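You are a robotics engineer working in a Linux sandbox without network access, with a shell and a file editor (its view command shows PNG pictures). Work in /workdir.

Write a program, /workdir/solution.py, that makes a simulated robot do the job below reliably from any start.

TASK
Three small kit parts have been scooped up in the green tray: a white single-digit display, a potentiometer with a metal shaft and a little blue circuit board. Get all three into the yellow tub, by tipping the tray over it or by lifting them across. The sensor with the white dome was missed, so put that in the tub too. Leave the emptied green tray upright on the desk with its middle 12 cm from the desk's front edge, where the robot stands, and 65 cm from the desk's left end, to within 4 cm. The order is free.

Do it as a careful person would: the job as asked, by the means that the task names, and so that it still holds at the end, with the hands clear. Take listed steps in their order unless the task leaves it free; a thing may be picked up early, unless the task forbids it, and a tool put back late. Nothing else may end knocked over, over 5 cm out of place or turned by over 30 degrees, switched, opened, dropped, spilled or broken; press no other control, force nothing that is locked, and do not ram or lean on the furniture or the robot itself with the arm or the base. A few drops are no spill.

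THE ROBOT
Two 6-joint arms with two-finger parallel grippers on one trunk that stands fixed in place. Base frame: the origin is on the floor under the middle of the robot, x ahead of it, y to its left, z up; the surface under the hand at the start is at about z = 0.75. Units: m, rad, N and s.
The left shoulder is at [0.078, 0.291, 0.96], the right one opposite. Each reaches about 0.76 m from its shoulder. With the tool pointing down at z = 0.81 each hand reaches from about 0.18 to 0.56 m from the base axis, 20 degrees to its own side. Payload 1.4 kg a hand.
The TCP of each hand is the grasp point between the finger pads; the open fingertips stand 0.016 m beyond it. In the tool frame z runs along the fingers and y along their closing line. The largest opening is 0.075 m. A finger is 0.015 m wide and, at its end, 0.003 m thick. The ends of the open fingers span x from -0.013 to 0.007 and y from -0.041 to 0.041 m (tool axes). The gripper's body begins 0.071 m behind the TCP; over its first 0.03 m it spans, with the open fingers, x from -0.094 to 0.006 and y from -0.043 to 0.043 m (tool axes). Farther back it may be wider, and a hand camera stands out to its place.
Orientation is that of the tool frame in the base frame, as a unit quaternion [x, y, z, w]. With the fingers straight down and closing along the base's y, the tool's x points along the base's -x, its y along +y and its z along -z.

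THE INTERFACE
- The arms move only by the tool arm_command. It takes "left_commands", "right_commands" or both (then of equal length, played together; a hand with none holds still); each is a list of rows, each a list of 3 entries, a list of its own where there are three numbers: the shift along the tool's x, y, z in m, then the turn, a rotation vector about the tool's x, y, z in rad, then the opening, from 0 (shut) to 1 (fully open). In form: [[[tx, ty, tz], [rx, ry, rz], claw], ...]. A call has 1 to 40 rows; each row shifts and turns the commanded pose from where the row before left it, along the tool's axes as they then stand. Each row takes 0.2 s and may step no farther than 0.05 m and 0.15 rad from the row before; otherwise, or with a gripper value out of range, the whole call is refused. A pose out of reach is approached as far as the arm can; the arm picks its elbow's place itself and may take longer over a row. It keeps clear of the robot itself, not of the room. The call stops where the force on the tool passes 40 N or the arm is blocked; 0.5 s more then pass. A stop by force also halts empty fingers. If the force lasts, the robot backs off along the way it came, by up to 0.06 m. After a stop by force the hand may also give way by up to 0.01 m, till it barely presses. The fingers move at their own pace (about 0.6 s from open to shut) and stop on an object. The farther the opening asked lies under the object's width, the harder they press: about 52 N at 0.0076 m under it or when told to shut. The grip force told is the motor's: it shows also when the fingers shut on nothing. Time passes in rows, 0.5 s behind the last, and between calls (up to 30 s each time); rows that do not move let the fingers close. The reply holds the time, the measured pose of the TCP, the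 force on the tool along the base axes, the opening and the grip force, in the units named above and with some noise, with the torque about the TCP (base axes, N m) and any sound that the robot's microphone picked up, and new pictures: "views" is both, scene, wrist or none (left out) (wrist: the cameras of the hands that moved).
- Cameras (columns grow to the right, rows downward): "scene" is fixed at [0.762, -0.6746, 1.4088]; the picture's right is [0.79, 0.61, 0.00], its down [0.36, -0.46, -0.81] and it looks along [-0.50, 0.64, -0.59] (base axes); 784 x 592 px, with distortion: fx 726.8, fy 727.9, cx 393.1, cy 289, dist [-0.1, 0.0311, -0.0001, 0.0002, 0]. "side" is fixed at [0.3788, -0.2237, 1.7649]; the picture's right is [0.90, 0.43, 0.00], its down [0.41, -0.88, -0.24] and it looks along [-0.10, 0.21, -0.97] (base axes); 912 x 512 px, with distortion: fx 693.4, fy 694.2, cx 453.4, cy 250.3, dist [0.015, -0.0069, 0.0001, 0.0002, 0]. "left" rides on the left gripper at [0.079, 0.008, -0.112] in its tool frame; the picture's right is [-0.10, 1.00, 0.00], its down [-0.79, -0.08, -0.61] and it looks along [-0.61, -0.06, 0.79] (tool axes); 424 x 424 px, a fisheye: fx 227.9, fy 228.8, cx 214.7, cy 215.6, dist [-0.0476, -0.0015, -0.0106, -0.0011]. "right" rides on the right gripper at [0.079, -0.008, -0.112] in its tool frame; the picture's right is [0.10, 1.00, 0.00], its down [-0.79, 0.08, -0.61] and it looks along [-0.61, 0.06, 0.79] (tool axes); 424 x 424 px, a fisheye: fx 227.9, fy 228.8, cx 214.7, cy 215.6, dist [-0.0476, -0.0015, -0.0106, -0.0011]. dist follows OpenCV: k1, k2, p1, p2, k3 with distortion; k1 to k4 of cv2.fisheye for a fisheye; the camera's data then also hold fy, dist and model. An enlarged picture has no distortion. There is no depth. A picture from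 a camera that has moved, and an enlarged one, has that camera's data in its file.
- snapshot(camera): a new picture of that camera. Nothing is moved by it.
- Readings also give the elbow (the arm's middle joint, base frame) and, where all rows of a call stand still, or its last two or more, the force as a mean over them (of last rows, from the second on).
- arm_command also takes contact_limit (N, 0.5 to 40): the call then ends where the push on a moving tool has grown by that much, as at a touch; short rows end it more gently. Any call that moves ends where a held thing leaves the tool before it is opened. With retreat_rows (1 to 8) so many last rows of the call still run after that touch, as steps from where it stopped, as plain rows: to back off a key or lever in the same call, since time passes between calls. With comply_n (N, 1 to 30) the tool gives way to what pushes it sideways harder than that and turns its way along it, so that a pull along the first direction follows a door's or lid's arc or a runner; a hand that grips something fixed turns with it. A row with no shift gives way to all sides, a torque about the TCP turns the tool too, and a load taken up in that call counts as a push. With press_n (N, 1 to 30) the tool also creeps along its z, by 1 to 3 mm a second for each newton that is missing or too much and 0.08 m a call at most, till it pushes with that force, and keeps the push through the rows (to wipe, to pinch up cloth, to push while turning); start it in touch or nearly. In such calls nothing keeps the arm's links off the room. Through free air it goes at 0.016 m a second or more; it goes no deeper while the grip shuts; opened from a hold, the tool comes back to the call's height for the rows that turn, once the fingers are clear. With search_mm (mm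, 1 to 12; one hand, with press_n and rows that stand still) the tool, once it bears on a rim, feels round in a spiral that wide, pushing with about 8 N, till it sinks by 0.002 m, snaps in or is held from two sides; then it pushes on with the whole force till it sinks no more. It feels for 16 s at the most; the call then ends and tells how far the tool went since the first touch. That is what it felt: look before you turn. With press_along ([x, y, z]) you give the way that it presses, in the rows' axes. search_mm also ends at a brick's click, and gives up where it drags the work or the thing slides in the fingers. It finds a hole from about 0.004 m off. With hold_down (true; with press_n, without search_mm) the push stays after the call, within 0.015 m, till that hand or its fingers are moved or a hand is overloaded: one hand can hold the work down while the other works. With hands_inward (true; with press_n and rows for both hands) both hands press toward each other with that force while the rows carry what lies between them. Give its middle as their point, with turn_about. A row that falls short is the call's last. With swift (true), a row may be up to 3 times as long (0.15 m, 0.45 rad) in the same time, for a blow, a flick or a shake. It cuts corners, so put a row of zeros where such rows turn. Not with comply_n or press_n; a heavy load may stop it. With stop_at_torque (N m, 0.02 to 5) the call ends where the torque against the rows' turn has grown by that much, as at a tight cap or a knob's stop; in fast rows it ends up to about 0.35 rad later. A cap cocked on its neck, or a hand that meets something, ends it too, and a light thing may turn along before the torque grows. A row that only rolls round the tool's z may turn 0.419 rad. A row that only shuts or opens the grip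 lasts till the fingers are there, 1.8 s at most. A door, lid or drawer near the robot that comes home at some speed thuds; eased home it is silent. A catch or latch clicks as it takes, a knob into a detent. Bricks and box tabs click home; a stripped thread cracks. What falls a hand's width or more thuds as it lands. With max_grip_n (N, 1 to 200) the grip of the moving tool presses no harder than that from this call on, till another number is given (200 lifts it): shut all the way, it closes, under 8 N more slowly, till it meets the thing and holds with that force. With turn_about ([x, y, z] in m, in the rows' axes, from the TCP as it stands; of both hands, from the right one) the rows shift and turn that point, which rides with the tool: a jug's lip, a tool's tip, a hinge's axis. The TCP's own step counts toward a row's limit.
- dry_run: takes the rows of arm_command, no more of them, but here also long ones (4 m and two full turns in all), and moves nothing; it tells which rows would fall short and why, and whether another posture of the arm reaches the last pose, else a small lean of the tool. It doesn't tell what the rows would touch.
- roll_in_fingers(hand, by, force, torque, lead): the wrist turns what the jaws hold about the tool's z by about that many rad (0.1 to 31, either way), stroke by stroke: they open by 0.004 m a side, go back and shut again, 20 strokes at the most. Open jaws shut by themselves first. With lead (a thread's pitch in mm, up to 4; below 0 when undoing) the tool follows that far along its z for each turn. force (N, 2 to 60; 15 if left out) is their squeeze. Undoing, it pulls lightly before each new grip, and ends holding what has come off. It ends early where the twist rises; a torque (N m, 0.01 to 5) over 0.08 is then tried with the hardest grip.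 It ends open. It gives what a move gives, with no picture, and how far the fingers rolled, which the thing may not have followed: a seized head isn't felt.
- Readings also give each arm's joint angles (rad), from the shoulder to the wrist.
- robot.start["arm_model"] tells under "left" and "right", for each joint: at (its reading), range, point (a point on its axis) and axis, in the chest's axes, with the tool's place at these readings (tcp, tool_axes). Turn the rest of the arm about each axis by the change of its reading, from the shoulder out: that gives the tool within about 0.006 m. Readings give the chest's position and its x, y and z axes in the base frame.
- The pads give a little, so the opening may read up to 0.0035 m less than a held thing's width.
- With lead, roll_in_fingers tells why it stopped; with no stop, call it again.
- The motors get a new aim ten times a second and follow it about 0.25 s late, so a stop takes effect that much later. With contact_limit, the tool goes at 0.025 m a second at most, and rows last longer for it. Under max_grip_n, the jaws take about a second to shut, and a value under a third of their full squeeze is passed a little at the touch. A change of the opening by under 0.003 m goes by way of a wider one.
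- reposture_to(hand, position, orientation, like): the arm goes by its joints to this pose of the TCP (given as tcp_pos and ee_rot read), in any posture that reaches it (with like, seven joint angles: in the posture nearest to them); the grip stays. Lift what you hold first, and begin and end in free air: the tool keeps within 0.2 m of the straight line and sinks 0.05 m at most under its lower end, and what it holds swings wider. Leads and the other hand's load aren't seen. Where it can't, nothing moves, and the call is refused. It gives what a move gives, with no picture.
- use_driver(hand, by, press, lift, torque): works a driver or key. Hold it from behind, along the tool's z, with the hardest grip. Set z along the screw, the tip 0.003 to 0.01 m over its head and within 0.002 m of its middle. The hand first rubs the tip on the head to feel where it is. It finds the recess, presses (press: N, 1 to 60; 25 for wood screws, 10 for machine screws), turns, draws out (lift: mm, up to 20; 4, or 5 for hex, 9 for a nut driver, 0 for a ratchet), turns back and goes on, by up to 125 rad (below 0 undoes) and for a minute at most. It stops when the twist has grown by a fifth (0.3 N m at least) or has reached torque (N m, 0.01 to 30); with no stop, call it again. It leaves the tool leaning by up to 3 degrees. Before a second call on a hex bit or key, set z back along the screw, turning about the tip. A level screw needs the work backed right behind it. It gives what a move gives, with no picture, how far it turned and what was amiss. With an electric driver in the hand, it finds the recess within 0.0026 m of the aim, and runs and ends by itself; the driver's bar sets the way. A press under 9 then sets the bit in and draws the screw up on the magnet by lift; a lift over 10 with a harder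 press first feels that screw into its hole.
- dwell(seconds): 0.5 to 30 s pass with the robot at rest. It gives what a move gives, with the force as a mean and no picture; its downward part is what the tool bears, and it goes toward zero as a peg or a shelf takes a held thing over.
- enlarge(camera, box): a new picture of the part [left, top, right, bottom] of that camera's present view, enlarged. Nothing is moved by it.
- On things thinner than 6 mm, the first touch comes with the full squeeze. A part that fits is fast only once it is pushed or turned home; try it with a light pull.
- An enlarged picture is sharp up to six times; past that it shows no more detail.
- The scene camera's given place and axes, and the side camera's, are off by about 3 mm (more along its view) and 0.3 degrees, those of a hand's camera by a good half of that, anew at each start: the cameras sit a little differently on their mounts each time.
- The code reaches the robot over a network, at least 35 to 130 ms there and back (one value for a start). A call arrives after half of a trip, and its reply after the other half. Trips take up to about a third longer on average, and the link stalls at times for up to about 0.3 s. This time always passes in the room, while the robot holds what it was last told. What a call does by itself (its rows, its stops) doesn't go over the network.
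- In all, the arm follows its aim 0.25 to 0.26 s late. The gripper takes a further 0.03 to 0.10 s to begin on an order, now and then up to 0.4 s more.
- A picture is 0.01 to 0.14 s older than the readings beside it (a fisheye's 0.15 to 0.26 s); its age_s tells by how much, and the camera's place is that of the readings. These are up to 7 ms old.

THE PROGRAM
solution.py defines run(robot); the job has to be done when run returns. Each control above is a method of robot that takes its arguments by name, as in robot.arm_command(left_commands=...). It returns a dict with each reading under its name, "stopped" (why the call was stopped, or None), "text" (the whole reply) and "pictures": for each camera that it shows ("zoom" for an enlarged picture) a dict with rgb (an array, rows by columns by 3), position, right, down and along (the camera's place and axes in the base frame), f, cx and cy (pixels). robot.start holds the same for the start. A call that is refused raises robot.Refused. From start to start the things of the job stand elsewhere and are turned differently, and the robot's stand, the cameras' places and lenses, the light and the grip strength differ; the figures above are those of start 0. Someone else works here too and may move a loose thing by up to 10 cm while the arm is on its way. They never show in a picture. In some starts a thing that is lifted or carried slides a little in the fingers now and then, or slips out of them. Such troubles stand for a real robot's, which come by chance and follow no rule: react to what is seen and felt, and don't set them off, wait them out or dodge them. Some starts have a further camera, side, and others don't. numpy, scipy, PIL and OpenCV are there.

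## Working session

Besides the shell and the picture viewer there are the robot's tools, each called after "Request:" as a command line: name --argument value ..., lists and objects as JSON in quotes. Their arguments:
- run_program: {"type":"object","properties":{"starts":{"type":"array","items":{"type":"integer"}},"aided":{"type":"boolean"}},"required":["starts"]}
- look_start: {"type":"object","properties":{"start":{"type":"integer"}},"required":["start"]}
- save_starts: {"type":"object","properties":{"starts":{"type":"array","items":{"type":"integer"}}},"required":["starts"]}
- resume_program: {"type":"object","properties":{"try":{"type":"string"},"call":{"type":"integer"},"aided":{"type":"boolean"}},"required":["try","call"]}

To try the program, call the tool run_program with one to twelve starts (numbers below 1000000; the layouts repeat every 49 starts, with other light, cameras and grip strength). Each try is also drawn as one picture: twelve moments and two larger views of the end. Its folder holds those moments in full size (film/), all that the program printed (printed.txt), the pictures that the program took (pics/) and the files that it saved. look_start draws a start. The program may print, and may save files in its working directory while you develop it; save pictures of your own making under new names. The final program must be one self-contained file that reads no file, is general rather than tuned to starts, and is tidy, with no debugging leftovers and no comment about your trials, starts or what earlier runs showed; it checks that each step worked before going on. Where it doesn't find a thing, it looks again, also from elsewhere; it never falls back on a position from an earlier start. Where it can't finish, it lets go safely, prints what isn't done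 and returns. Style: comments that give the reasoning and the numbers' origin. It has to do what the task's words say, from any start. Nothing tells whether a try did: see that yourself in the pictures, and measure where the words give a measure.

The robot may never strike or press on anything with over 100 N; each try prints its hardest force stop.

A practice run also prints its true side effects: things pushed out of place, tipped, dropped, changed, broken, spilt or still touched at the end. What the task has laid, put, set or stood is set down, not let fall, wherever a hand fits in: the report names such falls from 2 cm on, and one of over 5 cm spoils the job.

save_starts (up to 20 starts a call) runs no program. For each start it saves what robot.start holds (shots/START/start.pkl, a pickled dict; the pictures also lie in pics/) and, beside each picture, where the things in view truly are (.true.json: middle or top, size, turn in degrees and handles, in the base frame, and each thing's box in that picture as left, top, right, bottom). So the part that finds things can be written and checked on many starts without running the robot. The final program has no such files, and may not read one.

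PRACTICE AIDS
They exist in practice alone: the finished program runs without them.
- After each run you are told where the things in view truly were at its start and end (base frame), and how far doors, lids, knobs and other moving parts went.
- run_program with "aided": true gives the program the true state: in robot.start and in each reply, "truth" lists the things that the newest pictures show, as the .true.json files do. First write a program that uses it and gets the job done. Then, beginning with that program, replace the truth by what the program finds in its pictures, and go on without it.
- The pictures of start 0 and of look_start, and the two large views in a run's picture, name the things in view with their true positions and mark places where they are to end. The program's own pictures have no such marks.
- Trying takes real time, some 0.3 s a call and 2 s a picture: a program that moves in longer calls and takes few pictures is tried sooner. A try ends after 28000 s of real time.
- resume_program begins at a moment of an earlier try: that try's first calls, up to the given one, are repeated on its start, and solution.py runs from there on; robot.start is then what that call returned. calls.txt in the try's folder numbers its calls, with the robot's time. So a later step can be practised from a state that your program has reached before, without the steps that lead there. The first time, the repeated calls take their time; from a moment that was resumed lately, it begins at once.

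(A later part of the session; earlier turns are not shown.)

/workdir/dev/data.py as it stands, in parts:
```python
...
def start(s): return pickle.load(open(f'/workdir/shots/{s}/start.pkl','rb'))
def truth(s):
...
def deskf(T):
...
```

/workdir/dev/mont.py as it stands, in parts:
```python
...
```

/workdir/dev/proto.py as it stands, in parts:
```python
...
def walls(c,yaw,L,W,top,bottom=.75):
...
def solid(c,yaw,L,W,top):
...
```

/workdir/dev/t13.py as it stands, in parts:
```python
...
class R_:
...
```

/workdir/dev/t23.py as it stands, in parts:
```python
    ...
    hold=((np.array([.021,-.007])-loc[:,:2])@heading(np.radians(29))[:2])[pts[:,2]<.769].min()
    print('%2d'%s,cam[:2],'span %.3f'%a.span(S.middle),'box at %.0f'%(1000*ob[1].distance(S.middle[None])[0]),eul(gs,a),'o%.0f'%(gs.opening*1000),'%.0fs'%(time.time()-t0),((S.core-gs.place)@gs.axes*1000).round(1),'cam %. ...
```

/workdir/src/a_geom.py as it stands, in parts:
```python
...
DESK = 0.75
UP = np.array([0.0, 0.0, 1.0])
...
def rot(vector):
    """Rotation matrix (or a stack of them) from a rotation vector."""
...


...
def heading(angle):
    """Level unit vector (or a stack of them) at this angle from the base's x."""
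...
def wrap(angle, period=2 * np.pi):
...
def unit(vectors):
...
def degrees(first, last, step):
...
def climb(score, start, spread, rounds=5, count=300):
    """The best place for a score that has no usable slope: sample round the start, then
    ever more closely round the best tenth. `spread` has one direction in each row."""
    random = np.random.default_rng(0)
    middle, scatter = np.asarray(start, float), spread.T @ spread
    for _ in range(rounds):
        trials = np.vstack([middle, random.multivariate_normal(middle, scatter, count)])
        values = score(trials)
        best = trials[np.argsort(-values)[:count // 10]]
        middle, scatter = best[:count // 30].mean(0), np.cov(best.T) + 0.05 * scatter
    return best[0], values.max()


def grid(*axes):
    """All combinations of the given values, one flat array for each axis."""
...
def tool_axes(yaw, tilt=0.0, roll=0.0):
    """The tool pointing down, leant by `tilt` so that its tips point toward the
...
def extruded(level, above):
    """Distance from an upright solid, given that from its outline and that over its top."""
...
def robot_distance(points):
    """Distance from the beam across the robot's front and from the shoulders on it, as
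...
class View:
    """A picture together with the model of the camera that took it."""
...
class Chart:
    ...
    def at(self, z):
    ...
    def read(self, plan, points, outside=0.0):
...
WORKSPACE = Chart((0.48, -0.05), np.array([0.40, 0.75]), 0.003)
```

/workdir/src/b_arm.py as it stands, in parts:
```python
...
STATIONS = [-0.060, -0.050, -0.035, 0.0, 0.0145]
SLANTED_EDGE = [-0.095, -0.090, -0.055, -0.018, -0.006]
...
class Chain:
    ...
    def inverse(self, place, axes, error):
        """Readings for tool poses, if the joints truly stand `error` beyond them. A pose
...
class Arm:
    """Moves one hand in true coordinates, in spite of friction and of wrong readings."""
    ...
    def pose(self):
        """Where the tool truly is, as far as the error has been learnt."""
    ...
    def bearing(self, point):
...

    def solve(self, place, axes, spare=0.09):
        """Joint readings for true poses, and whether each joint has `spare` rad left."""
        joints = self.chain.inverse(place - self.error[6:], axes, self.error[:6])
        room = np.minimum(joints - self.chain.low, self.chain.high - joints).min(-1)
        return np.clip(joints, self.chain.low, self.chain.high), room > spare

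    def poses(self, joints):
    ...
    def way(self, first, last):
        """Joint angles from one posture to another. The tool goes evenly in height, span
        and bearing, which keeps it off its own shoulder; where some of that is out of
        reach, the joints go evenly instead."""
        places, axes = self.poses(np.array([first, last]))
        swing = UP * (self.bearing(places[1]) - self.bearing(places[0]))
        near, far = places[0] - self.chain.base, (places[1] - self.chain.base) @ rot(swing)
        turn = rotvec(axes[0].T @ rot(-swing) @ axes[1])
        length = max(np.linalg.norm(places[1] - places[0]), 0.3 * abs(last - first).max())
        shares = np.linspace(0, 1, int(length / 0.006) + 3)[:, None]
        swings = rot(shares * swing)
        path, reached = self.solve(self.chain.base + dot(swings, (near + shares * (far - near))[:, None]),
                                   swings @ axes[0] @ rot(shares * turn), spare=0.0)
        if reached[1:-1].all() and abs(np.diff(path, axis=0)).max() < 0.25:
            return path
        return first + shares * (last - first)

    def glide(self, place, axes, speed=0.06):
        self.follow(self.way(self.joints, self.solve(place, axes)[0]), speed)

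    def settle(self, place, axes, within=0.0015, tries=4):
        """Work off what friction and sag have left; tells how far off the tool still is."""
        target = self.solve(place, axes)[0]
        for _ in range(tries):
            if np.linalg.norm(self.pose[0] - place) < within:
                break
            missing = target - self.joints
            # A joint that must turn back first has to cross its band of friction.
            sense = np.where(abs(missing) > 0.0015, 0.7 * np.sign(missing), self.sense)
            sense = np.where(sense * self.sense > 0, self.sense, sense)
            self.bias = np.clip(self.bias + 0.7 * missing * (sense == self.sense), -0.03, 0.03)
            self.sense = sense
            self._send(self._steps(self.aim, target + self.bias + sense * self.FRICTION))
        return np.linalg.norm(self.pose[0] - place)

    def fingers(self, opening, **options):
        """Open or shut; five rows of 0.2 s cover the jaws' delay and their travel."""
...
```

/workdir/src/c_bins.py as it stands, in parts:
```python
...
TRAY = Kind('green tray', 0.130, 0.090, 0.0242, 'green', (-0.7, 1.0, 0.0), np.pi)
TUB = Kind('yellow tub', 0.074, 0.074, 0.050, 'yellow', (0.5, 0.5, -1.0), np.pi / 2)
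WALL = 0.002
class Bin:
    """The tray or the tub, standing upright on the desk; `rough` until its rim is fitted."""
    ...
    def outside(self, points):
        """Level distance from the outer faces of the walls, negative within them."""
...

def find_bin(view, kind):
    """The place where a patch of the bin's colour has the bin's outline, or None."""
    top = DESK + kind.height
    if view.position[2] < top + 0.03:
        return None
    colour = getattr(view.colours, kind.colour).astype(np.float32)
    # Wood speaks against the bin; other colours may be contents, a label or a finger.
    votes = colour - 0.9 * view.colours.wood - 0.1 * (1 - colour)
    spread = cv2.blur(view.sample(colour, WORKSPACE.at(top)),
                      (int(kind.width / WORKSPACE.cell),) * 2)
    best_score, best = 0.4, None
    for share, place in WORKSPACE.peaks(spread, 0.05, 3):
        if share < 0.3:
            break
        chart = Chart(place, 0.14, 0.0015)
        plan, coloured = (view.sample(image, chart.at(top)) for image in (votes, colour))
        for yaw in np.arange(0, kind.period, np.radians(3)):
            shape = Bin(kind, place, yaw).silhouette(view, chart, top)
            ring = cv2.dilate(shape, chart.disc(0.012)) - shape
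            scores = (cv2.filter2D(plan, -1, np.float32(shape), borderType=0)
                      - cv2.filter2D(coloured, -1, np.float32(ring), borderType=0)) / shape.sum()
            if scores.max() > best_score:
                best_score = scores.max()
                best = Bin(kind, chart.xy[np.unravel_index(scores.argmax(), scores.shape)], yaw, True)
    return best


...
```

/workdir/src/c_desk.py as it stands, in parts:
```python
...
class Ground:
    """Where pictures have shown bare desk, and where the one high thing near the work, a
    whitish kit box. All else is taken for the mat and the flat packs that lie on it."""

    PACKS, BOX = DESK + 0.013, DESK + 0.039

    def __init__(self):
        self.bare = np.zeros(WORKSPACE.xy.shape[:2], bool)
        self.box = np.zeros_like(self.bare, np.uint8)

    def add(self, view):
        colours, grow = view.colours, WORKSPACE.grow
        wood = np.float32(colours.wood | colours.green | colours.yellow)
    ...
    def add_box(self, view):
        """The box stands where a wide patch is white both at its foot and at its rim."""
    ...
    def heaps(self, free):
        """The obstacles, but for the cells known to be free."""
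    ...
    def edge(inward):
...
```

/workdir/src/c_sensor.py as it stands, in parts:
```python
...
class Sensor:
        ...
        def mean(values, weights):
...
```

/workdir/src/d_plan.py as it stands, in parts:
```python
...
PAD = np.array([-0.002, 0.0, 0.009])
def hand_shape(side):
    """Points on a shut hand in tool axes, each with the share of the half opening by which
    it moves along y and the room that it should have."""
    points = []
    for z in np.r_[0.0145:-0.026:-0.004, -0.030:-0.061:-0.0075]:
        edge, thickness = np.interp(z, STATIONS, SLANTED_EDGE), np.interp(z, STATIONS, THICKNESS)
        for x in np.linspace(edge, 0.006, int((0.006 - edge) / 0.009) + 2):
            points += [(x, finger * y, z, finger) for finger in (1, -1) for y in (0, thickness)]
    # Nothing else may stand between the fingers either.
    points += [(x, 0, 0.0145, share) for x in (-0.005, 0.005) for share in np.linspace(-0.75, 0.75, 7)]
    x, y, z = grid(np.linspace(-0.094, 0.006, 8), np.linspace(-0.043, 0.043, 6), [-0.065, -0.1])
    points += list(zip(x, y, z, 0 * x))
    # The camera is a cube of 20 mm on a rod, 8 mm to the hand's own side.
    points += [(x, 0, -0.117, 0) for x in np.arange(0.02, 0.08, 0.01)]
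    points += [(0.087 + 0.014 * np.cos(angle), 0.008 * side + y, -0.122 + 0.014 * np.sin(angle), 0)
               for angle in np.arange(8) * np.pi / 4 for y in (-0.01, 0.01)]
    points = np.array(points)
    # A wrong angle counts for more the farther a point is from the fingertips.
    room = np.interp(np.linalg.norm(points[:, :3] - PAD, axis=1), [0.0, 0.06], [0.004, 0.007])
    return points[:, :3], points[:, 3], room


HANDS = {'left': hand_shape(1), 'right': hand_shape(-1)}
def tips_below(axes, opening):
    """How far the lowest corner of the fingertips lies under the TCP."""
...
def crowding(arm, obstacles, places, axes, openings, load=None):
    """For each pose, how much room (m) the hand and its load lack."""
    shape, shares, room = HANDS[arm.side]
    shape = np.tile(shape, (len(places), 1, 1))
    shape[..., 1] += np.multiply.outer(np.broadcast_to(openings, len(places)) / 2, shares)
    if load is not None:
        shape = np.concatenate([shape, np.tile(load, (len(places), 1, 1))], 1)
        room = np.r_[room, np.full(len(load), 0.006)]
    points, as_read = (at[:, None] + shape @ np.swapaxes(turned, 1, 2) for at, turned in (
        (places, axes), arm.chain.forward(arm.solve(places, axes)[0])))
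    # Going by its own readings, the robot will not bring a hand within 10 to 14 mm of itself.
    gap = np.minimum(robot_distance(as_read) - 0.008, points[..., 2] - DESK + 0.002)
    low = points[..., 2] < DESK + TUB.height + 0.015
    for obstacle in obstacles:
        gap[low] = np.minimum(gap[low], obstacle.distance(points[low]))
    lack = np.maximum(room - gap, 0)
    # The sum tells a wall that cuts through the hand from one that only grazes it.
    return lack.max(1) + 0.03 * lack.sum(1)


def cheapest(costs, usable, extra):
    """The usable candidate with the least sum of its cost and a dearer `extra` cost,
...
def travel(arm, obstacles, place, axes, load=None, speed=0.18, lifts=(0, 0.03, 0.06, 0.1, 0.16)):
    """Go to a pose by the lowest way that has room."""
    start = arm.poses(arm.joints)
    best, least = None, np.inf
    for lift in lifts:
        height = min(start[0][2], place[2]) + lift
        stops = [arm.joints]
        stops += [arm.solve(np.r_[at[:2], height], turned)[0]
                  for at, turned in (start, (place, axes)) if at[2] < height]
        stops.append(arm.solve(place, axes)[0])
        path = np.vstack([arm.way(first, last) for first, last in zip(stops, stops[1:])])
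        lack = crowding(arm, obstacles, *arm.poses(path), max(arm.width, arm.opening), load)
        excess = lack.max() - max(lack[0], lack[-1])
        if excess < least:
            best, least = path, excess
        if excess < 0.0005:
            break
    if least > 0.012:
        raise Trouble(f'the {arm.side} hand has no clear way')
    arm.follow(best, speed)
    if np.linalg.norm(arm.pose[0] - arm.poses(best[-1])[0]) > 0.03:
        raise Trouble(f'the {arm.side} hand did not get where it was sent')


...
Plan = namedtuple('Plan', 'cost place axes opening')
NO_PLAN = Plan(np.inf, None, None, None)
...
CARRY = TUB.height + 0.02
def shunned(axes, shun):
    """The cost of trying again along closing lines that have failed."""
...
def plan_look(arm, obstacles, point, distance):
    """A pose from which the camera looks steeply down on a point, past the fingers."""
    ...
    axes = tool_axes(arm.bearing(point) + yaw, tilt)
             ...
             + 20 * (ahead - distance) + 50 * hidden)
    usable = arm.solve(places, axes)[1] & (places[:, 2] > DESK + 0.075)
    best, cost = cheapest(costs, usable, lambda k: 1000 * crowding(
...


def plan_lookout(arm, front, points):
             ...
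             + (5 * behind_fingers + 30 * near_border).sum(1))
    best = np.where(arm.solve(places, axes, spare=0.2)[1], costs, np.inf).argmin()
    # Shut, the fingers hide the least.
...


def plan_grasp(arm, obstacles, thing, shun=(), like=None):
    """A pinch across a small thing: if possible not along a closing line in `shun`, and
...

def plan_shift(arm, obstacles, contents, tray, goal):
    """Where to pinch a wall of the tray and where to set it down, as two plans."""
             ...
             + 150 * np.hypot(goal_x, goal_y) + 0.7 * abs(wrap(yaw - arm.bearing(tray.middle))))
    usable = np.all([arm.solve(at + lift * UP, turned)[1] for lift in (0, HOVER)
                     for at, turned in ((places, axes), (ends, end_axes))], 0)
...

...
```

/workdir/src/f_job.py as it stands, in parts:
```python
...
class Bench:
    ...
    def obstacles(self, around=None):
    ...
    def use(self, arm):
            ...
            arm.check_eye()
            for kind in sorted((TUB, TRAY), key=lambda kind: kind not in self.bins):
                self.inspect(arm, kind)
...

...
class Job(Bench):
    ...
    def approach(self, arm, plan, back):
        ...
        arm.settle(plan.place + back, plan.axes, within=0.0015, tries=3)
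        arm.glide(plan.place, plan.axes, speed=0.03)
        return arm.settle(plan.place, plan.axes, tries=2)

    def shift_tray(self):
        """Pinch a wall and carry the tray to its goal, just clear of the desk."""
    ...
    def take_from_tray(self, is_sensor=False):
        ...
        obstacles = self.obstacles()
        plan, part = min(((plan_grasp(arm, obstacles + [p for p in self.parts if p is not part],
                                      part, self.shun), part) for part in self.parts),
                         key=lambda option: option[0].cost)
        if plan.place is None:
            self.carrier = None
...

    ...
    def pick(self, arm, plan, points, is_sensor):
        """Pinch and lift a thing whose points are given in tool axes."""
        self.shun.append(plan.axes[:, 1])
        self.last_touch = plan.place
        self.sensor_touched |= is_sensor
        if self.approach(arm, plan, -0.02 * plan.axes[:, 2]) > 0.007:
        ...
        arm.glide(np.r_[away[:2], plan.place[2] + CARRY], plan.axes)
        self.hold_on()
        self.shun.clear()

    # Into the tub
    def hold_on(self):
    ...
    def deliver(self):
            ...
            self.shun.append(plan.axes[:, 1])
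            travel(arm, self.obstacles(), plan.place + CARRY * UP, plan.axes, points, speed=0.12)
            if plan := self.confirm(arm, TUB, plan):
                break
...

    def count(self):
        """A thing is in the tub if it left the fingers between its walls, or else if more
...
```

```bash
cd /workdir; rm -rf /tmp/src_025; cp -r src /tmp/src_025; python - <<'E'
import re
def sub(path,old,new,count=1):
    s=open(path).read(); assert s.count(old)>=1,(path,old[:60]); open(path,'w').write(s.replace(old,new,count))
sub('src/a_geom.py','''    middle, scatter = np.asarray(start, float), spread.T @ spread
    for _ in range(rounds):
        trials = np.vstack([middle, random.multivariate_normal(middle, scatter, count)])
''','''    middle, scatter, best = start, spread.T @ spread, [start]
    for _ in range(rounds):
        trials = np.vstack([best[0], middle, random.multivariate_normal(middle, scatter, count)])
''')
sub('src/c_bins.py','''def find_bin(view, kind):''','''class Hollow:
    """The inside of a bin. A hand that reaches into it cannot be on both sides of a wall,
    so all round the inside counts as solid."""

    def __init__(self, container):
        self.container = container

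    def distance(self, points):
        return extruded(-self.container.outside(points) - WALL, points[..., 2] - self.container.middle[2])


def find_bin(view, kind):''')
sub('src/d_plan.py','''    points += [(0.087 + 0.014 * np.cos(angle), 0.008 * side + y, -0.122 + 0.014 * np.sin(angle), 0)
               for angle in np.arange(8) * np.pi / 4 for y in (-0.01, 0.01)]
''','''    cube = np.stack(grid(*[[-0.01, 0.0, 0.01]] * 3), -1) @ rot([0, np.radians(37.6), 0])
    points += [(*point, 0) for point in cube + [0.085, 0.008 * side, -0.121]]
''')
s=open('src/d_plan.py').read()
a=s.index('def plan_grasp('); b=s.index('def plan_shift(')
new='''def best_plan(arm, obstacles, propose, axes, steps, load=None):
    """The cheapest plan that `propose` makes of a row of numbers. Each third of the grid
    with these `axes` gives its best row, which is then improved by about the given steps."""
    def lack(plans, k=slice(None)):
        return 1000 * crowding(arm, obstacles, plans.place[k], plans.axes[k], plans.opening[k], load)

    def score(rows):
        plans = propose(*rows.T)
        return -plans.cost - lack(plans)

    starts = []
    for rows in np.array_split(np.stack(grid(*axes), -1), 3):
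        plans = propose(*rows.T)
        index, cost = cheapest(plans.cost, np.isfinite(plans.cost), partial(lack, plans))
        if index is not None:
            starts.append((cost, rows[index]))
    best = NO_PLAN
    for cost, row in sorted(starts, key=lambda start: start[0]):
        # Climbing seldom takes more than two thirds off a cost.
        if cost < 3 * best.cost - 3:
            row, value = climb(score, row, np.diag(steps), rounds=8, count=200)
            if -value < best.cost:
                best = Plan(-value, *(field[0] for field in propose(*row[:, None])[1:]))
    return best


def plan_grasp(arm, obstacles, thing, shun=(), like=None):
    """A pinch across a small thing: if possible not along a closing line in `shun`, and
    with the tool's axes much `like` the given ones."""
    middle = thing.core
    narrowest = np.ptp(thing.cloud @ heading(degrees(0, 178, 2)).T, axis=0).min()

    def propose(yaw, tilt, roll, ahead, play, clear):
        # The play on either side and the tips' height cover the errors of sight and of aim.
        play, clear = np.clip(play, 0.004, 0.007), np.clip(clear, 0.0, 0.002)
        axes = tool_axes(arm.bearing(middle) + yaw, tilt, roll)
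        closing = axes[..., 1]
        low, high = (edge((thing.cloud - middle) @ closing.T, 0) for edge in (np.min, np.max))
        openings = np.minimum(high - low + 2 * play, arm.FULL_OPENING)
        forward = unit(np.cross(closing, UP))
        upward = np.cross(forward, closing)
        places = middle + closing * (low + high)[:, None] / 2 + forward * ahead[:, None] - axes @ PAD
        sunk = thing.floor + clear + tips_below(axes, openings) - places[:, 2]
        places += upward * (sunk / upward[:, 2])[:, None]
        slope = np.degrees(abs(np.arcsin(closing[:, 2])))
        askew = np.degrees(abs(wrap(np.arctan2(closing[:, 1], closing[:, 0]) - thing.yaw, np.pi / 2)))
        # Pads that do not reach some way past the thing's middle squeeze it out. Only a
        # level closing line meets its flat sides and so may sit beside the middle.
        shares = np.linspace(-1, 1, 5)[:, None] * np.maximum(1 - slope / 15, 0)
        x, _, z = np.einsum('kni,nij->jkn', middle + shares[..., None] * thing.slack - places, axes)
        cover = np.min([STATIONS[-1] - z, 0.006 - x,
                        0.75 * (x - np.interp(z, STATIONS, SLANTED_EDGE))], 0).max(0)
        # Pads hold best on flat sides and with a level closing line; the less they reach past
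        # a thing, the less they can meet; at 15 degrees of lean their wedge stands upright.
        costs = (250 * (high - low - narrowest) + 0.12 * askew + 0.2 * slope
                 + 1e6 * np.maximum(0.0055 - cover, 0) ** 2 + 1000 * (0.009 - play - clear)
                 + 150 * abs(ahead + 0.008) + 3 * abs(tilt - np.radians(15)) + 0.7 * abs(yaw)
                 + shunned(axes, shun))
        if like is not None:
            costs += 15 * np.linalg.norm(axes - like, axis=(1, 2))
        return Plan(np.where(arm.solve(places, axes, spare=0.03)[1], costs, np.inf), places, axes, openings)

    return best_plan(arm, obstacles, propose,
                     (degrees(-105, 105, 7.5), degrees(0, 63, 3), degrees(-40, 40, 10),
                      [-0.007, -0.002, 0.003], [0.006], [0.002]), [0.06, 0.04, 0.06, 0.002, 0.001, 0.001])


def plan_release(arm, obstacles, tub, load, opening, taken=(), shun=()):
    """A pose that holds the load (points in tool axes) just over the tub's floor, away
    from the spots that are `taken` and, if possible, from the closing lines in `shun`."""
    # Where things lie already, the load stays a little higher, so as not to press on them.
    least_gap = 0.012 if taken else 0.007

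    def propose(yaw, tilt, lean, along, across, gap):
        gap, facing = np.clip(gap, least_gap, 0.03), arm.bearing(tub.middle) + yaw
        axes = rot(lean[:, None] * heading(facing)) @ tool_axes(facing, tilt)
        spots = tub.middle + heading(facing) * along[:, None] + heading(facing + np.pi / 2) * across[:, None]
        places = spots - axes @ load.mean(0)
        below = np.maximum(-(axes[:, 2] @ load.T).min(1), tips_below(axes, opening))
        places[:, 2] = DESK + WALL + gap + below
        # From 2 cm on, a thing is dropped rather than set down.
        costs = (3 * abs(tilt - np.radians(15)) + 0.7 * abs(yaw) + 5 * abs(lean) + 200 * (gap - least_gap)
                 + 800 * np.maximum(gap - 0.016, 0) + shunned(axes, shun))
        for spot in taken or [tub.middle]:
            costs += 100 * np.maximum(0.025 - np.linalg.norm(spots - spot, axis=1), 0)
        usable = arm.solve(places, axes)[1] & arm.solve(places + CARRY * UP, axes)[1]
        # The fingers are made wider than they are, to keep them well off the walls.
        return Plan(np.where(usable, costs, np.inf), places, axes, np.full(len(yaw), opening + 0.004))

    plan = best_plan(arm, [*obstacles, Hollow(tub)], propose,
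                     (degrees(-105, 105, 10), degrees(-10, 50, 10), degrees(-15, 15, 15),
                      [-0.016, -0.008, 0.0, 0.01], [-0.008, 0.0, 0.008], [0.014]),
                     [0.1, 0.08, 0.08, 0.004, 0.004, 0.003], load)
    return plan._replace(opening=opening)


'''
open('src/d_plan.py','w').write(s[:a]+new+s[b:])
E
cat > dev/t57.py <<'E'
from t13 import *
import warnings; warnings.simplefilter('ignore')
for s in map(int,sys.argv[1:]):
    t0=time.time();st=start(s);T=truth(s);f=deskf(T); y0=np.radians(T['desk']['yaw']+90)
    tub=Bin(TUB,T['spent cell tub']['c'],np.radians(T['spent cell tub']['yaw'])); t2=Bin(TRAY,f(.28,.1),y0+np.pi/2*0)
    G=Ground(); v=View(st['pictures']['scene']); G.add(v); G.add_box(v)
    ob=G.heaps(tub.outside(WORKSPACE.at(0))<.008)+[tub,t2]
    load=PAD + 0.012 * np.vstack([np.eye(3), -np.eye(3)])
    for side in('left','right'):
        a=Arm(R_(st),side); t0=time.time(); r=plan_release(a,ob,tub,load,.033,[tub.middle+.01]); t1=time.time()-t0
        if r.place is None: print(s,side,'none'); continue
        H,sh,_=HANDS[side]; H=H.copy(); H[:,1]+=sh*r.opening/2; pts=H@r.axes.T+r.place
        fw=-r.axes[:,0]
        print('%2d'%s,side[0],'%.1f'%r.cost,'yaw %.0f'%np.degrees(wrap(np.arctan2(fw[1],fw[0])-a.bearing(r.place))),'z',r.axes[:,2].round(2),((r.place+r.axes@PAD-tub.middle)*1000).round(),'gap %.0f'%(1000*((load@r.axes.T+r.place)[:,2].min()-.752)),'wall %.1f robot %.1f'%(1000*Hollow(tub).distance(pts).min(),1000*robot_distance(pts).min()),'elbow %.2f'%a.solve(r.place,r.axes)[0][2],'%.1fs'%t1)
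E
cd dev; python t23.py 8 1 7 0 14; python t57.py 6 14 39 41 0 26 32 44
```

```text
 8 sc span 0.721 box at 12  34.6 y  20 t 58 r -23 o33 1s [ 2.6 -1.5 11.1] cam 0.759 wall 6 holder 6 bend 0.24
 8 si span 0.721 box at 26  22.6 y  16 t 57 r -27 o36 1s [ 2.4 -1.8 11.2] cam 0.765 wall 2 holder 6 bend 0.23
 1 sc span 0.702 box at 30  10.3 y  10 t 51 r  -5 o46 1s [-3.7 -0.2 11.5] cam 0.769 wall -2 holder 9 bend 0.23
 1 si span 0.702 box at 19  14.9 y  18 t 52 r  -3 o43 1s [-5.8 -0.1 12.9] cam 0.765 wall 4 holder 9 bend 0.23
 7 sc span 0.687 box at 24   6.1 y  31 t 52 r -13 o38 1s [-0.4 -0.5 10.5] cam 0.770 wall 6 holder 3 bend 0.23
 7 si span 0.687 box at 22   6.1 y  31 t 52 r -13 o38 1s [-0.4 -0.5 10.5] cam 0.770 wall 5 holder 3 bend 0.23
 0 sc span 0.592 box at 27   1.2 y  38 t 26 r  -0 o38 1s [-9.3 -0.   9.4] cam 0.828 wall 4 holder 4 bend 0.23
 0 si span 0.592 box at 21   1.7 y  38 t 34 r   0 o38 1s [-8.5  0.  10.6] cam 0.810 wall 7 holder 4 bend 0.68
14 sc span 0.445 box at 19   1.8 y  36 t 37 r   0 o38 1s [-8.2  0.  11. ] cam 0.802 wall 8 holder 4 bend 1.76
14 si span 0.445 box at 36   0.9 y  40 t 17 r   5 o38 0s [-9.4  0.1  8. ] cam 0.847 wall -1 holder 2 bend 1.37
 6 l 5.0 yaw 64 z [ 0.09 -0.27 -0.96] [  1.  -9. -21.] gap 16 wall 5.1 robot 13.8 elbow 0.79 1.2s
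 6 r 2.5 yaw -40 z [ 0.   -0.03 -1.  ] [ -2.  -1. -21.] gap 15 wall 6.2 robot 15.1 elbow 2.64 1.2s
14 l 5.9 yaw 74 z [ 0.03 -0.   -1.  ] [ -8.   0. -20.] gap 16 wall 3.3 robot 14.2 elbow 0.98 1.3s
14 r 5.7 yaw -45 z [ 0.03 -0.   -1.  ] [ -8.   1. -20.] gap 16 wall 3.3 robot 14.1 elbow 2.55 2.1s
39 l 2.3 yaw 67 z [-0.01  0.   -1.  ] [ -6.   0. -22.] gap 14 wall 6.4 robot 15.1 elbow 0.84 1.3s
39 r 2.1 yaw -50 z [ 0.01 -0.   -1.  ] [ -5.  -0. -23.] gap 13 wall 6.3 robot 15.0 elbow 2.55 1.3s
41 l 5.6 yaw 60 z [ 0.06 -0.21 -0.98] [  4. -10. -20.] gap 16 wall 3.7 robot 12.6 elbow 0.80 0.9s
41 r 5.1 yaw -36 z [ 0.06 -0.03 -1.  ] [ -3.  -3. -20.] gap 16 wall 4.2 robot 13.2 elbow 2.66 1.6s
 0 l 1.1 yaw -10 z [ 0.07 -0.24 -0.97] [  1.  -7. -22.] gap 15 wall 6.7 robot 63.7 elbow 1.23 0.6s
 0 r 0.8 yaw -15 z [ 0.15  0.07 -0.99] [-11.  -4. -23.] gap 14 wall 7.4 robot 17.7 elbow 2.33 0.6s
26 l 2.5 yaw -1 z [ 0.28 -0.3  -0.91] [ -6.   3. -21.] gap 16 wall 6.8 robot 190.5 elbow 0.81 0.9s
26 r 0.8 yaw 21 z [ 0.17  0.16 -0.97] [ -5.  -7. -22.] gap 15 wall 7.4 robot 199.6 elbow 1.55 0.7s
32 l 3.1 yaw 5 z [ 0.23 -0.43 -0.87] [  7. -13. -21.] gap 17 wall 6.2 robot 197.6 elbow 0.81 0.8s
32 r 0.7 yaw 7 z [ 0.14  0.09 -0.99] [-10.  -7. -23.] gap 14 wall 7.4 robot 177.0 elbow 1.53 0.8s
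44 l 1.5 yaw -40 z [ 0.01 -0.3  -0.95] [  1. -10. -21.] gap 16 wall 5.8 robot 204.7 elbow 0.82 0.6s
44 r 1.0 yaw -33 z [ 0.15 -0.   -0.99] [-16.   1. -23.] gap 13 wall 6.5 robot 117.2 elbow 1.65 0.6s
```

```bash
cd /workdir/dev; python - <<'E'
from data import *
for n,name,kw,r in pickle.load(open('/workdir/runs/025_start14/calls.pkl','rb')):
    if 128<=n<=139 and 'right_tcp_pos' in r: print(n,r['right_joint angles'],[ (k,v) for k,v in r.items() if 'reach' in k], [np.round(x[0],4).tolist()+np.round(x[1],3).tolist() for x in kw.get('right_commands',[])][-1:])
E
grep -v "stops so far" ../runs/025_start6/notes.txt | cut -c1-220 | grep -E "approach|TEXT|TROUBLE" | head -30
```

```text
128 [0.524, 0.55, 0.0, 1.929, 0.681, 1.606, -1.841] [] [[0.0001, 0.0002, 0.0002, -0.0, -0.0, -0.009]]
129 [0.524, 0.55, 0.0, 1.929, 0.679, 1.606, -1.843] [] []
131 [0.518, 0.597, 0.0, 1.948, 0.616, 1.607, -1.845] [] [[-0.0006, -0.0019, 0.0004, 0.001, -0.01, -0.002]]
132 [0.517, 0.597, 0.0, 1.918, 0.649, 1.583, -1.854] [] [[-0.0019, -0.0083, -0.0118, 0.025, -0.019, -0.007]]
133 [0.515, 0.581, 0.0, 1.916, 0.651, 1.574, -1.859] [] [[-0.0004, -0.0032, -0.0064, 0.019, 0.001, -0.002]]
134 [0.52, 0.569, 0.0, 1.916, 0.646, 1.573, -1.857] [] [[-0.0016, -0.0015, -0.0025, 0.007, 0.002, 0.002]]
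135 [0.518, 0.616, 0.0, 1.932, 0.578, 1.571, -1.857] [] [[0.0001, 0.0009, 0.0032, -0.006, -0.002, 0.001]]
136 [0.517, 0.618, 0.0, 1.927, 0.581, 1.571, -1.854] [] [[-0.0005, 0.0025, 0.001, -0.01, -0.003, 0.002]]
137 [0.517, 0.62, 0.0, 1.925, 0.583, 1.573, -1.854] [] [[-0.0003, -0.0, 0.0002, -0.001, -0.0, -0.002]]
138 [0.515, 0.621, 0.0, 1.922, 0.59, 1.571, -1.855] [] [[0.0, 0.0, 0.0, 0.0, 0.0, 0.0]]
139 [0.518, 0.569, 0.0, 1.925, 0.653, 1.571, -1.855] [] [[-0.0, 0.0, -0.0001, -0.0, -0.0, -0.0]]
 80.0 #48 approach right 1.4   0.7 y -63 t 15 r  -0 o 20.0 err [-0.5  0.6 -1.2] bend 1.40
113.7 #65 approach right 0.9   4.7 y -78 t  0 r   0 o 28.9 err [-0.8  0.3  0.3] bend 1.90
134.8 #75    TEXT None ["right hand out of reach, approached as far as the arm can: row 8 (row 8: the arm would meet the robot's body; short by 0.005 m and 0.017 rad)"]
137.1 #78    TEXT None ["right hand out of reach, approached as far as the arm can: row 1 (row 1: the arm would meet the robot's body; short by 0.003 m and 0.017 rad)"]
137.9 #79    TEXT None ["right hand out of reach, approached as far as the arm can: row 1 (row 1: the arm would meet the robot's body; short by 0.023 m and 0.07 rad)"]
138.8 #80    TEXT None ["right hand out of reach, approached as far as the arm can: row 1 (row 1: the arm would meet the robot's body; short by 0.025 m and 0.052 rad)"]
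139.6 #81    TEXT None ["right hand out of reach, approached as far as the arm can: row 1 (row 1: the arm would meet the robot's body; short by 0.024 m and 0.052 rad)"]
140.4 #82    TEXT None ["right hand out of reach, approached as far as the arm can: row 1 (row 1: the arm would meet the robot's body; short by 0.007 m and 0.017 rad)"]
141.2 #83    TEXT None ["right hand out of reach, approached as far as the arm can: row 1 (row 1: the arm would meet the robot's body; short by 0.038 m and 0.035 rad)"]
142.0 #84    TEXT None ["right hand out of reach, approached as far as the arm can: row 1 (row 1: the arm would meet the robot's body; short by 0.037 m and 0.035 rad)"]
142.0 #84 approach right 72.4  12.2 y 151 t  5 r-180 o 22.7 err [ 5.3  0.3 72.2] bend 2.23
142.0 #84 TROUBLE deliver the load met the tub's rim
170.0 #100 approach right 1.6  12.0 y  67 t 40 r   0 o 22.7 err [-1.  -0.3 -1.2] bend 2.54
195.9 #113 approach right 1.4   4.9 y 110 t  0 r   0 o 36.1 err [-0.5  0.5  1.2] bend 1.91
217.5 #122 approach right 1.2   3.4 y -32 t  5 r   0 o 30.1 err [0.8 0.1 0.9] bend 2.42
239.0 #136 approach right 0.7   4.3 y  21 t  0 r   0 o 34.6 err [ 0.6  0.2 -0.4] bend 1.69
259.5 #149 approach right 1.3   6.2 y -29 t 10 r   0 o 33.4 err [-0.8 -1.1  0.1] bend 2.44
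363.8 #213 approach right 0.3   3.1 y  46 t 36 r   5 o 38.9 err [ 0.2  0.  -0.2] bend 1.71
382.5 #223 approach right 1.4   3.2 y -31 t 15 r   0 o 32.2 err [-1.   0.2 -1. ] bend 2.50
```

```bash
cd /workdir; cat > dev/ed.py <<'E'
def sub(path,old,new,count=1):
    path='/workdir/src/'+path+'.py'
    s=open(path).read(); assert s.count(old)>=1,(path,old[:80]); open(path,'w').write(s.replace(old,new,count))
E
cd dev; python - <<'E'
from ed import sub
sub('b_arm','''    def solve(self, place, axes, spare=0.09):
        """Joint readings for true poses, and whether each joint has `spare` rad left."""
        joints = self.chain.inverse(place - self.error[6:], axes, self.error[:6])
        room = np.minimum(joints - self.chain.low, self.chain.high - joints).min(-1)
        return np.clip(joints, self.chain.low, self.chain.high), room > spare
''','''    def solve(self, place, axes):
        """Joint readings for true poses, as near as the joints' ranges allow."""
        joints = self.chain.inverse(place - self.error[6:], axes, self.error[:6])
        return np.clip(joints, self.chain.low, self.chain.high)

    def spare(self, place, axes):
        """How far (rad) all joints are from their limits at true poses."""
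        joints = self.solve(place, axes)
        return np.minimum(joints - self.chain.low, self.chain.high - joints).min(-1)

    def reaches(self, place, axes):
        """Whether poses leave the joints enough to spare for leading and settling them."""
        return self.spare(place, axes) > 0.09
''')
sub('b_arm','''        path, reached = self.solve(self.chain.base + dot(swings, (near + shares * (far - near))[:, None]),
                                   swings @ axes[0] @ rot(shares * turn), spare=0.0)
        if reached[1:-1].all() and abs(np.diff(path, axis=0)).max() < 0.25:
''','''        between = (self.chain.base + dot(swings, (near + shares * (far - near))[:, None]),
                   swings @ axes[0] @ rot(shares * turn))
        path = self.solve(*between)
        if self.spare(*between)[1:-1].all() and abs(np.diff(path, axis=0)).max() < 0.25:
''')
sub('b_arm','self.solve(place, axes)[0]), speed)','self.solve(place, axes)), speed)')
sub('b_arm','''        target = self.solve(place, axes)[0]
        for _ in range(tries):''','''        target, bias = self.solve(place, axes), self.bias
        for _ in range(tries):''')
sub('b_arm','''        return np.linalg.norm(self.pose[0] - place)

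    def fingers''','''        off = np.linalg.norm(self.pose[0] - place)
        if off > 0.005:
            # What held the tool back was not the arm's own weight.
            self.bias = bias
        return off

    def fingers''')
sub('d_plan','arm.chain.forward(arm.solve(places, axes)[0])','arm.chain.forward(arm.solve(places, axes))')
sub('d_plan','arm.solve(np.r_[at[:2], height], turned)[0]','arm.solve(np.r_[at[:2], height], turned)')
sub('d_plan','stops.append(arm.solve(place, axes)[0])','stops.append(arm.solve(place, axes))')
sub('d_plan','usable = arm.solve(places, axes)[1] & (places','usable = arm.reaches(places, axes) & (places')
sub('d_plan','np.where(arm.solve(places, axes, spare=0.2)[1], costs','np.where(arm.spare(places, axes) > 0.2, costs')
sub('d_plan','''        return Plan(np.where(arm.solve(places, axes, spare=0.03)[1], costs, np.inf), places, axes, openings)
''','''        # The farthest things can only be had with the elbow at its limit.
        spare = arm.spare(places, axes)
        costs += np.where(spare > 0.025, 8 * np.maximum(0.25 - spare, 0), np.inf)
        return Plan(costs, places, axes, openings)
''')
sub('d_plan','usable = arm.solve(places, axes)[1] & arm.solve(places + CARRY * UP, axes)[1]','usable = arm.reaches(places, axes) & arm.reaches(places + CARRY * UP, axes)')
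sub('d_plan','arm.solve(at + lift * UP, turned)[1] for','arm.reaches(at + lift * UP, turned) for')
sub('c_desk','PACKS, BOX = DESK + 0.013','PACKS, BOX = DESK + 0.008')
sub('f_job','''        arm.glide(plan.place, plan.axes, speed=0.03)
        return arm.settle(plan.place, plan.axes, tries=2)
''','''        arm.glide(plan.place, plan.axes, speed=0.03)
        short = np.linalg.norm(arm.pose[0] - plan.place)
        return short if short > 0.007 else arm.settle(plan.place, plan.axes, tries=2)
''')
sub('f_job','''            self.shun.append(plan.axes[:, 1])
            travel(arm, self.obstacles(), plan.place + CARRY * UP, plan.axes, points, speed=0.12)
''','''            travel(arm, self.obstacles(), plan.place + CARRY * UP, plan.axes, points, speed=0.12)
''')
sub('f_job','''        self.hold_on()
        # Things in the tub are''','''        self.hold_on()
        self.shun.append(plan.axes[:, 1])
        # Things in the tub are''')
sub('f_job','''        plan, part = min(((plan_grasp(arm, obstacles + [p for p in self.parts if p is not part],
                                      part, self.shun), part) for part in self.parts),
                         key=lambda option: option[0].cost)
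''','''        options = []
        for part in self.parts:
            around = [Hollow(self.bins[TRAY]), *(other for other in self.parts if other is not part)]
            options.append((plan_grasp(arm, obstacles + around, part, self.shun), part))
        plan, part = min(options, key=lambda option: option[0].cost)
''')
sub('f_job','sorted((TUB, TRAY), key=','sorted((TRAY, TUB), key=')
E
sed -i 's/solve(gs.place,gs.axes)\[0\]\[2\]/solve(gs.place,gs.axes)[2]/' t23.py; sed -i 's/solve(r.place,r.axes)\[0\]\[2\]/solve(r.place,r.axes)[2]/' t57.py; grep -n "solve(" ../src/*.py; python t23.py 8 11 23 25 1 26 7 0
```

```text
../src/b_arm.py:158:    def solve(self, place, axes):
../src/b_arm.py:165:        joints = self.solve(place, axes)
../src/b_arm.py:232:        path = self.solve(*between)
../src/b_arm.py:238:        self.follow(self.way(self.joints, self.solve(place, axes)), speed)
../src/b_arm.py:242:        target, bias = self.solve(place, axes), self.bias
../src/d_plan.py:52:        (places, axes), arm.chain.forward(arm.solve(places, axes))))
../src/d_plan.py:85:        stops += [arm.solve(np.r_[at[:2], height], turned)
../src/d_plan.py:87:        stops.append(arm.solve(place, axes))
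 8 sc span 0.721 box at 12  33.0 y  22 t 60 r -20 o39 1s [ 1.9 -1.3 10.4] cam 0.753 wall 5 holder 4 bend 0.25
 8 si span 0.721 box at 26  22.4 y  10 t 58 r -19 o41 1s [ 2.6 -0.8 11.2] cam 0.759 wall -1 holder 8 bend 0.26
11 sc span 0.721 box at 25  22.4 y  10 t 58 r -19 o41 1s [ 2.6 -0.8 11.2] cam 0.759 wall -1 holder 8 bend 0.26
11 si span 0.721 box at 22  26.4 y   8 t 56 r  -2 o47 1s [-6.1 -0.1 13.6] cam 0.754 wall 2 holder 13 bend 0.23
23 sc span 0.721 box at 17  30.9 y  11 t 57 r  -2 o46 1s [-6.2 -0.1 13.9] cam 0.752 wall 3 holder 12 bend 0.23
23 si span 0.721 box at 20  27.5 y   8 t 56 r  -2 o47 1s [-6.  -0.1 13.7] cam 0.754 wall 2 holder 12 bend 0.23
25 sc span 0.721 box at 17  30.3 y  10 t 57 r  -2 o46 1s [-6.2 -0.1 13.9] cam 0.753 wall 3 holder 12 bend 0.23
25 si span 0.721 box at 20  27.4 y   8 t 56 r  -2 o47 1s [-6.1 -0.1 13.6] cam 0.753 wall 2 holder 12 bend 0.23
 1 sc span 0.702 box at 30   8.7 y  21 t 54 r -12 o41 1s [-0.2 -0.5 10.6] cam 0.765 wall 3 holder 4 bend 0.26
 1 si span 0.702 box at 19  12.2 y  27 t 55 r -14 o38 1s [ 0.1 -0.6 10.9] cam 0.762 wall 6 holder 3 bend 0.23
26 sc span 0.702 box at 19  12.2 y  27 t 55 r -14 o38 1s [ 0.  -0.6 10.9] cam 0.762 wall 6 holder 3 bend 0.23
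26 si span 0.702 box at 23   8.9 y  24 t 54 r -14 o39 1s [ 0.4 -0.6 10.6] cam 0.765 wall 4 holder 3 bend 0.23
 7 sc span 0.687 box at 24   6.4 y  25 t 52 r  -2 o44 1s [-6.  -0.1 12.6] cam 0.765 wall 5 holder 8 bend 0.40
 7 si span 0.687 box at 22   6.4 y  26 t 52 r  -2 o43 1s [-6.  -0.1 12.5] cam 0.765 wall 5 holder 7 bend 0.38
 0 sc span 0.592 box at 27   1.4 y  38 t 29 r   0 o38 1s [-9.   0.   9.8] cam 0.822 wall 5 holder 4 bend 0.45
 0 si span 0.592 box at 21   1.7 y  38 t 34 r   0 o38 1s [-8.5  0.  10.6] cam 0.810 wall 7 holder 4 bend 0.68
```

```bash
cd /workdir/dev; python - <<'E'
from ed import sub
sub('c_sensor','return 0.005 * heading(self.yaw + np.pi / 2)','return 0.009 * heading(self.yaw + np.pi / 2)')
sub('d_plan','0.12 * askew + 0.2 * slope','0.12 * askew + 0.3 * slope')
E
python t23.py 8 11 23 25 1 26 7 0 22
```

```text
 8 sc span 0.721 box at 12  27.6 y  13 t 56 r  -2 o45 1s [-8.2 -0.1 16.4] cam 0.754 wall 6 holder 14 bend 0.23
 8 si span 0.721 box at 26  21.3 y   2 t 55 r  -3 o48 1s [-7.  -0.1 15.1] cam 0.757 wall -1 holder 15 bend 0.24
11 sc span 0.721 box at 25  21.5 y   5 t 56 r  -3 o47 1s [-6.9 -0.1 15.2] cam 0.756 wall 1 holder 16 bend 0.26
11 si span 0.721 box at 22  21.0 y   7 t 55 r  -2 o47 1s [-7.9 -0.1 15.8] cam 0.757 wall 2 holder 16 bend 0.23
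23 sc span 0.721 box at 17  24.4 y  11 t 56 r  -2 o45 1s [-7.9 -0.1 16. ] cam 0.755 wall 5 holder 15 bend 0.23
23 si span 0.721 box at 20  22.0 y   8 t 55 r  -2 o47 1s [-7.9 -0.1 15.9] cam 0.756 wall 3 holder 16 bend 0.23
25 sc span 0.721 box at 17  23.8 y  10 t 56 r  -2 o46 1s [-8.  -0.1 16.1] cam 0.756 wall 4 holder 15 bend 0.23
25 si span 0.721 box at 20  22.3 y  10 t 56 r  -2 o46 1s [-7.9 -0.1 15.8] cam 0.755 wall 4 holder 15 bend 0.23
 1 sc span 0.702 box at 30   7.6 y  18 t 52 r  -2 o45 1s [-7.8 -0.1 15. ] cam 0.765 wall 6 holder 12 bend 0.30
 1 si span 0.702 box at 19   8.5 y  22 t 53 r  -2 o44 1s [-8.3 -0.1 15.6] cam 0.764 wall 8 holder 11 bend 0.23
26 sc span 0.702 box at 19   8.6 y  22 t 53 r  -2 o44 1s [-8.3 -0.1 15.6] cam 0.764 wall 8 holder 11 bend 0.23
26 si span 0.702 box at 23   7.8 y  18 t 52 r  -3 o45 1s [-7.3 -0.1 14.8] cam 0.765 wall 5 holder 12 bend 0.31
 7 sc span 0.687 box at 24   5.8 y  26 t 52 r  -0 o44 1s [-8.2 -0.  14.4] cam 0.765 wall 7 holder 11 bend 0.42
 7 si span 0.687 box at 22   5.8 y  26 t 52 r  -0 o44 1s [-8.2 -0.  14.4] cam 0.765 wall 7 holder 11 bend 0.42
 0 sc span 0.592 box at 27   1.2 y  38 t 28 r   0 o38 1s [-10.3   0.   10.5] cam 0.823 wall 6 holder 5 bend 0.45
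 0 si span 0.592 box at 21   1.3 y  38 t 32 r  -0 o38 1s [-10.1  -0.   11.1] cam 0.815 wall 8 holder 6 bend 0.61
22 sc span 0.676 box at 20   2.3 y  31 t 52 r   0 o38 1s [-8.2  0.  14.3] cam 0.766 wall 14 holder 6 bend 0.45
22 si span 0.676 box at 17   2.3 y  31 t 52 r   0 o38 1s [-8.2  0.  14.3] cam 0.766 wall 14 holder 6 bend 0.45
```

```bash
cd /workdir/dev; cat t60.py; python t60.py '02*' 2>&1 | tail -40
```

```text
from data import *
from f_job import *
import warnings; warnings.simplefilter('ignore')
ims=[];lab=[]
for e in logs(sys.argv[1],'lookout'):
    v=e['v']; T=e['T']
    if 'desk' not in T: continue
    f=deskf(T); y0=np.radians(T['desk']['yaw']+90); R=rot(UP*y0)
    tr=T['parts tray']['c']; seen=find_bin(v,TRAY)
    if not seen: continue
    a,sh,share=fit_rim(v,seen,True)
    front=Edge(y0,f(.16,.11),1); end=find_end(v,front)
    print(e['run'],'eye',((v.position-f(.16,.11))@R).round(2),'tray rough',((seen.middle-tr)@R*1000)[:2].round(),'rim',((seen.middle+sh-tr)@R*1000)[:2].round(),'%.2f'%share,'end err',end and round((end-.64)*1000))
    ch=Chart((.24,.7),np.array([.12,.12]),.0008); pts=f(ch.xy[...,0],ch.xy[...,1])
    im=np.stack([v.sample(v.rgb[...,k].astype(np.float32),pts) for k in (2,1,0)],-1).astype(np.uint8)
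    im[::4,int(ch.index([0,.75])[1])]=(0,0,255); im[int(ch.index([.16,0])[0]),::4]=(0,0,255)
    if end: im[::4,int(ch.index([0,.11+end])[1])]=(0,255,0)
    ims.append(np.ascontiguousarray(im[::-1,::-1])); lab.append(e['run'])
mont(ims[:15],'/tmp/a.png',5,1.0,lab)
021_start12 eye [-0.36  0.02  0.38] tray rough [2. 1.] rim [2. 1.] 0.00 end err -22
021_start12 eye [-0.28  0.03  0.38] tray rough [3. 2.] rim [3. 2.] 0.00 end err -10
021_start14 eye [-0.24  0.27  0.38] tray rough [-2.  4.] rim [-2.  4.] 0.00 end err -7
021_start14 eye [-0.17  0.2   0.38] tray rough [2. 4.] rim [2. 4.] 0.00 end err -4
021_start28 eye [-0.22  0.08  0.38] tray rough [-2.  2.] rim [-2.  2.] 0.00 end err -22
021_start28 eye [-0.12  0.21  0.37] tray rough [-1.  3.] rim [-1.  3.] 0.00 end err -16
021_start3 eye [-0.07  0.33  0.38] tray rough [-4.  7.] rim [-4.  7.] 0.00 end err -1
021_start3 eye [-0.08  0.24  0.38] tray rough [-3.  7.] rim [-3.  7.] 0.00 end err -1
025_start14 eye [-0.24  0.27  0.38] tray rough [-2.  4.] rim [-2.  4.] 0.00 end err -10
025_start14 eye [-0.17  0.2   0.38] tray rough [1. 2.] rim [1. 2.] 0.00 end err -10
025_start28 eye [-0.22  0.08  0.38] tray rough [-1.  3.] rim [-1.  3.] 0.00 end err -22
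025_start28 eye [-0.12  0.21  0.37] tray rough [0. 4.] rim [0. 4.] 0.00 end err -13
025_start3 eye [-0.07  0.33  0.38] tray rough [-4.  7.] rim [-4.  7.] 0.00 end err -1
025_start3 eye [-0.08  0.24  0.38] tray rough [-3.  7.] rim [-3.  7.] 0.00 end err -1
025_start6 eye [-0.25  0.27  0.38] tray rough [-3. -1.] rim [-3. -1.] 0.00 end err -10
025_start6 eye [-0.12  0.21  0.38] tray rough [-2. -2.] rim [-2. -2.] 0.00 end err -19
025_start8 eye [-0.08  0.26  0.38] tray rough [-4.  0.] rim [-9. -0.] 0.12 end err -7
025_start8 eye [-0.05  0.22  0.38] tray rough [-6.  1.] rim [-10.   1.] 0.08 end err -7
```

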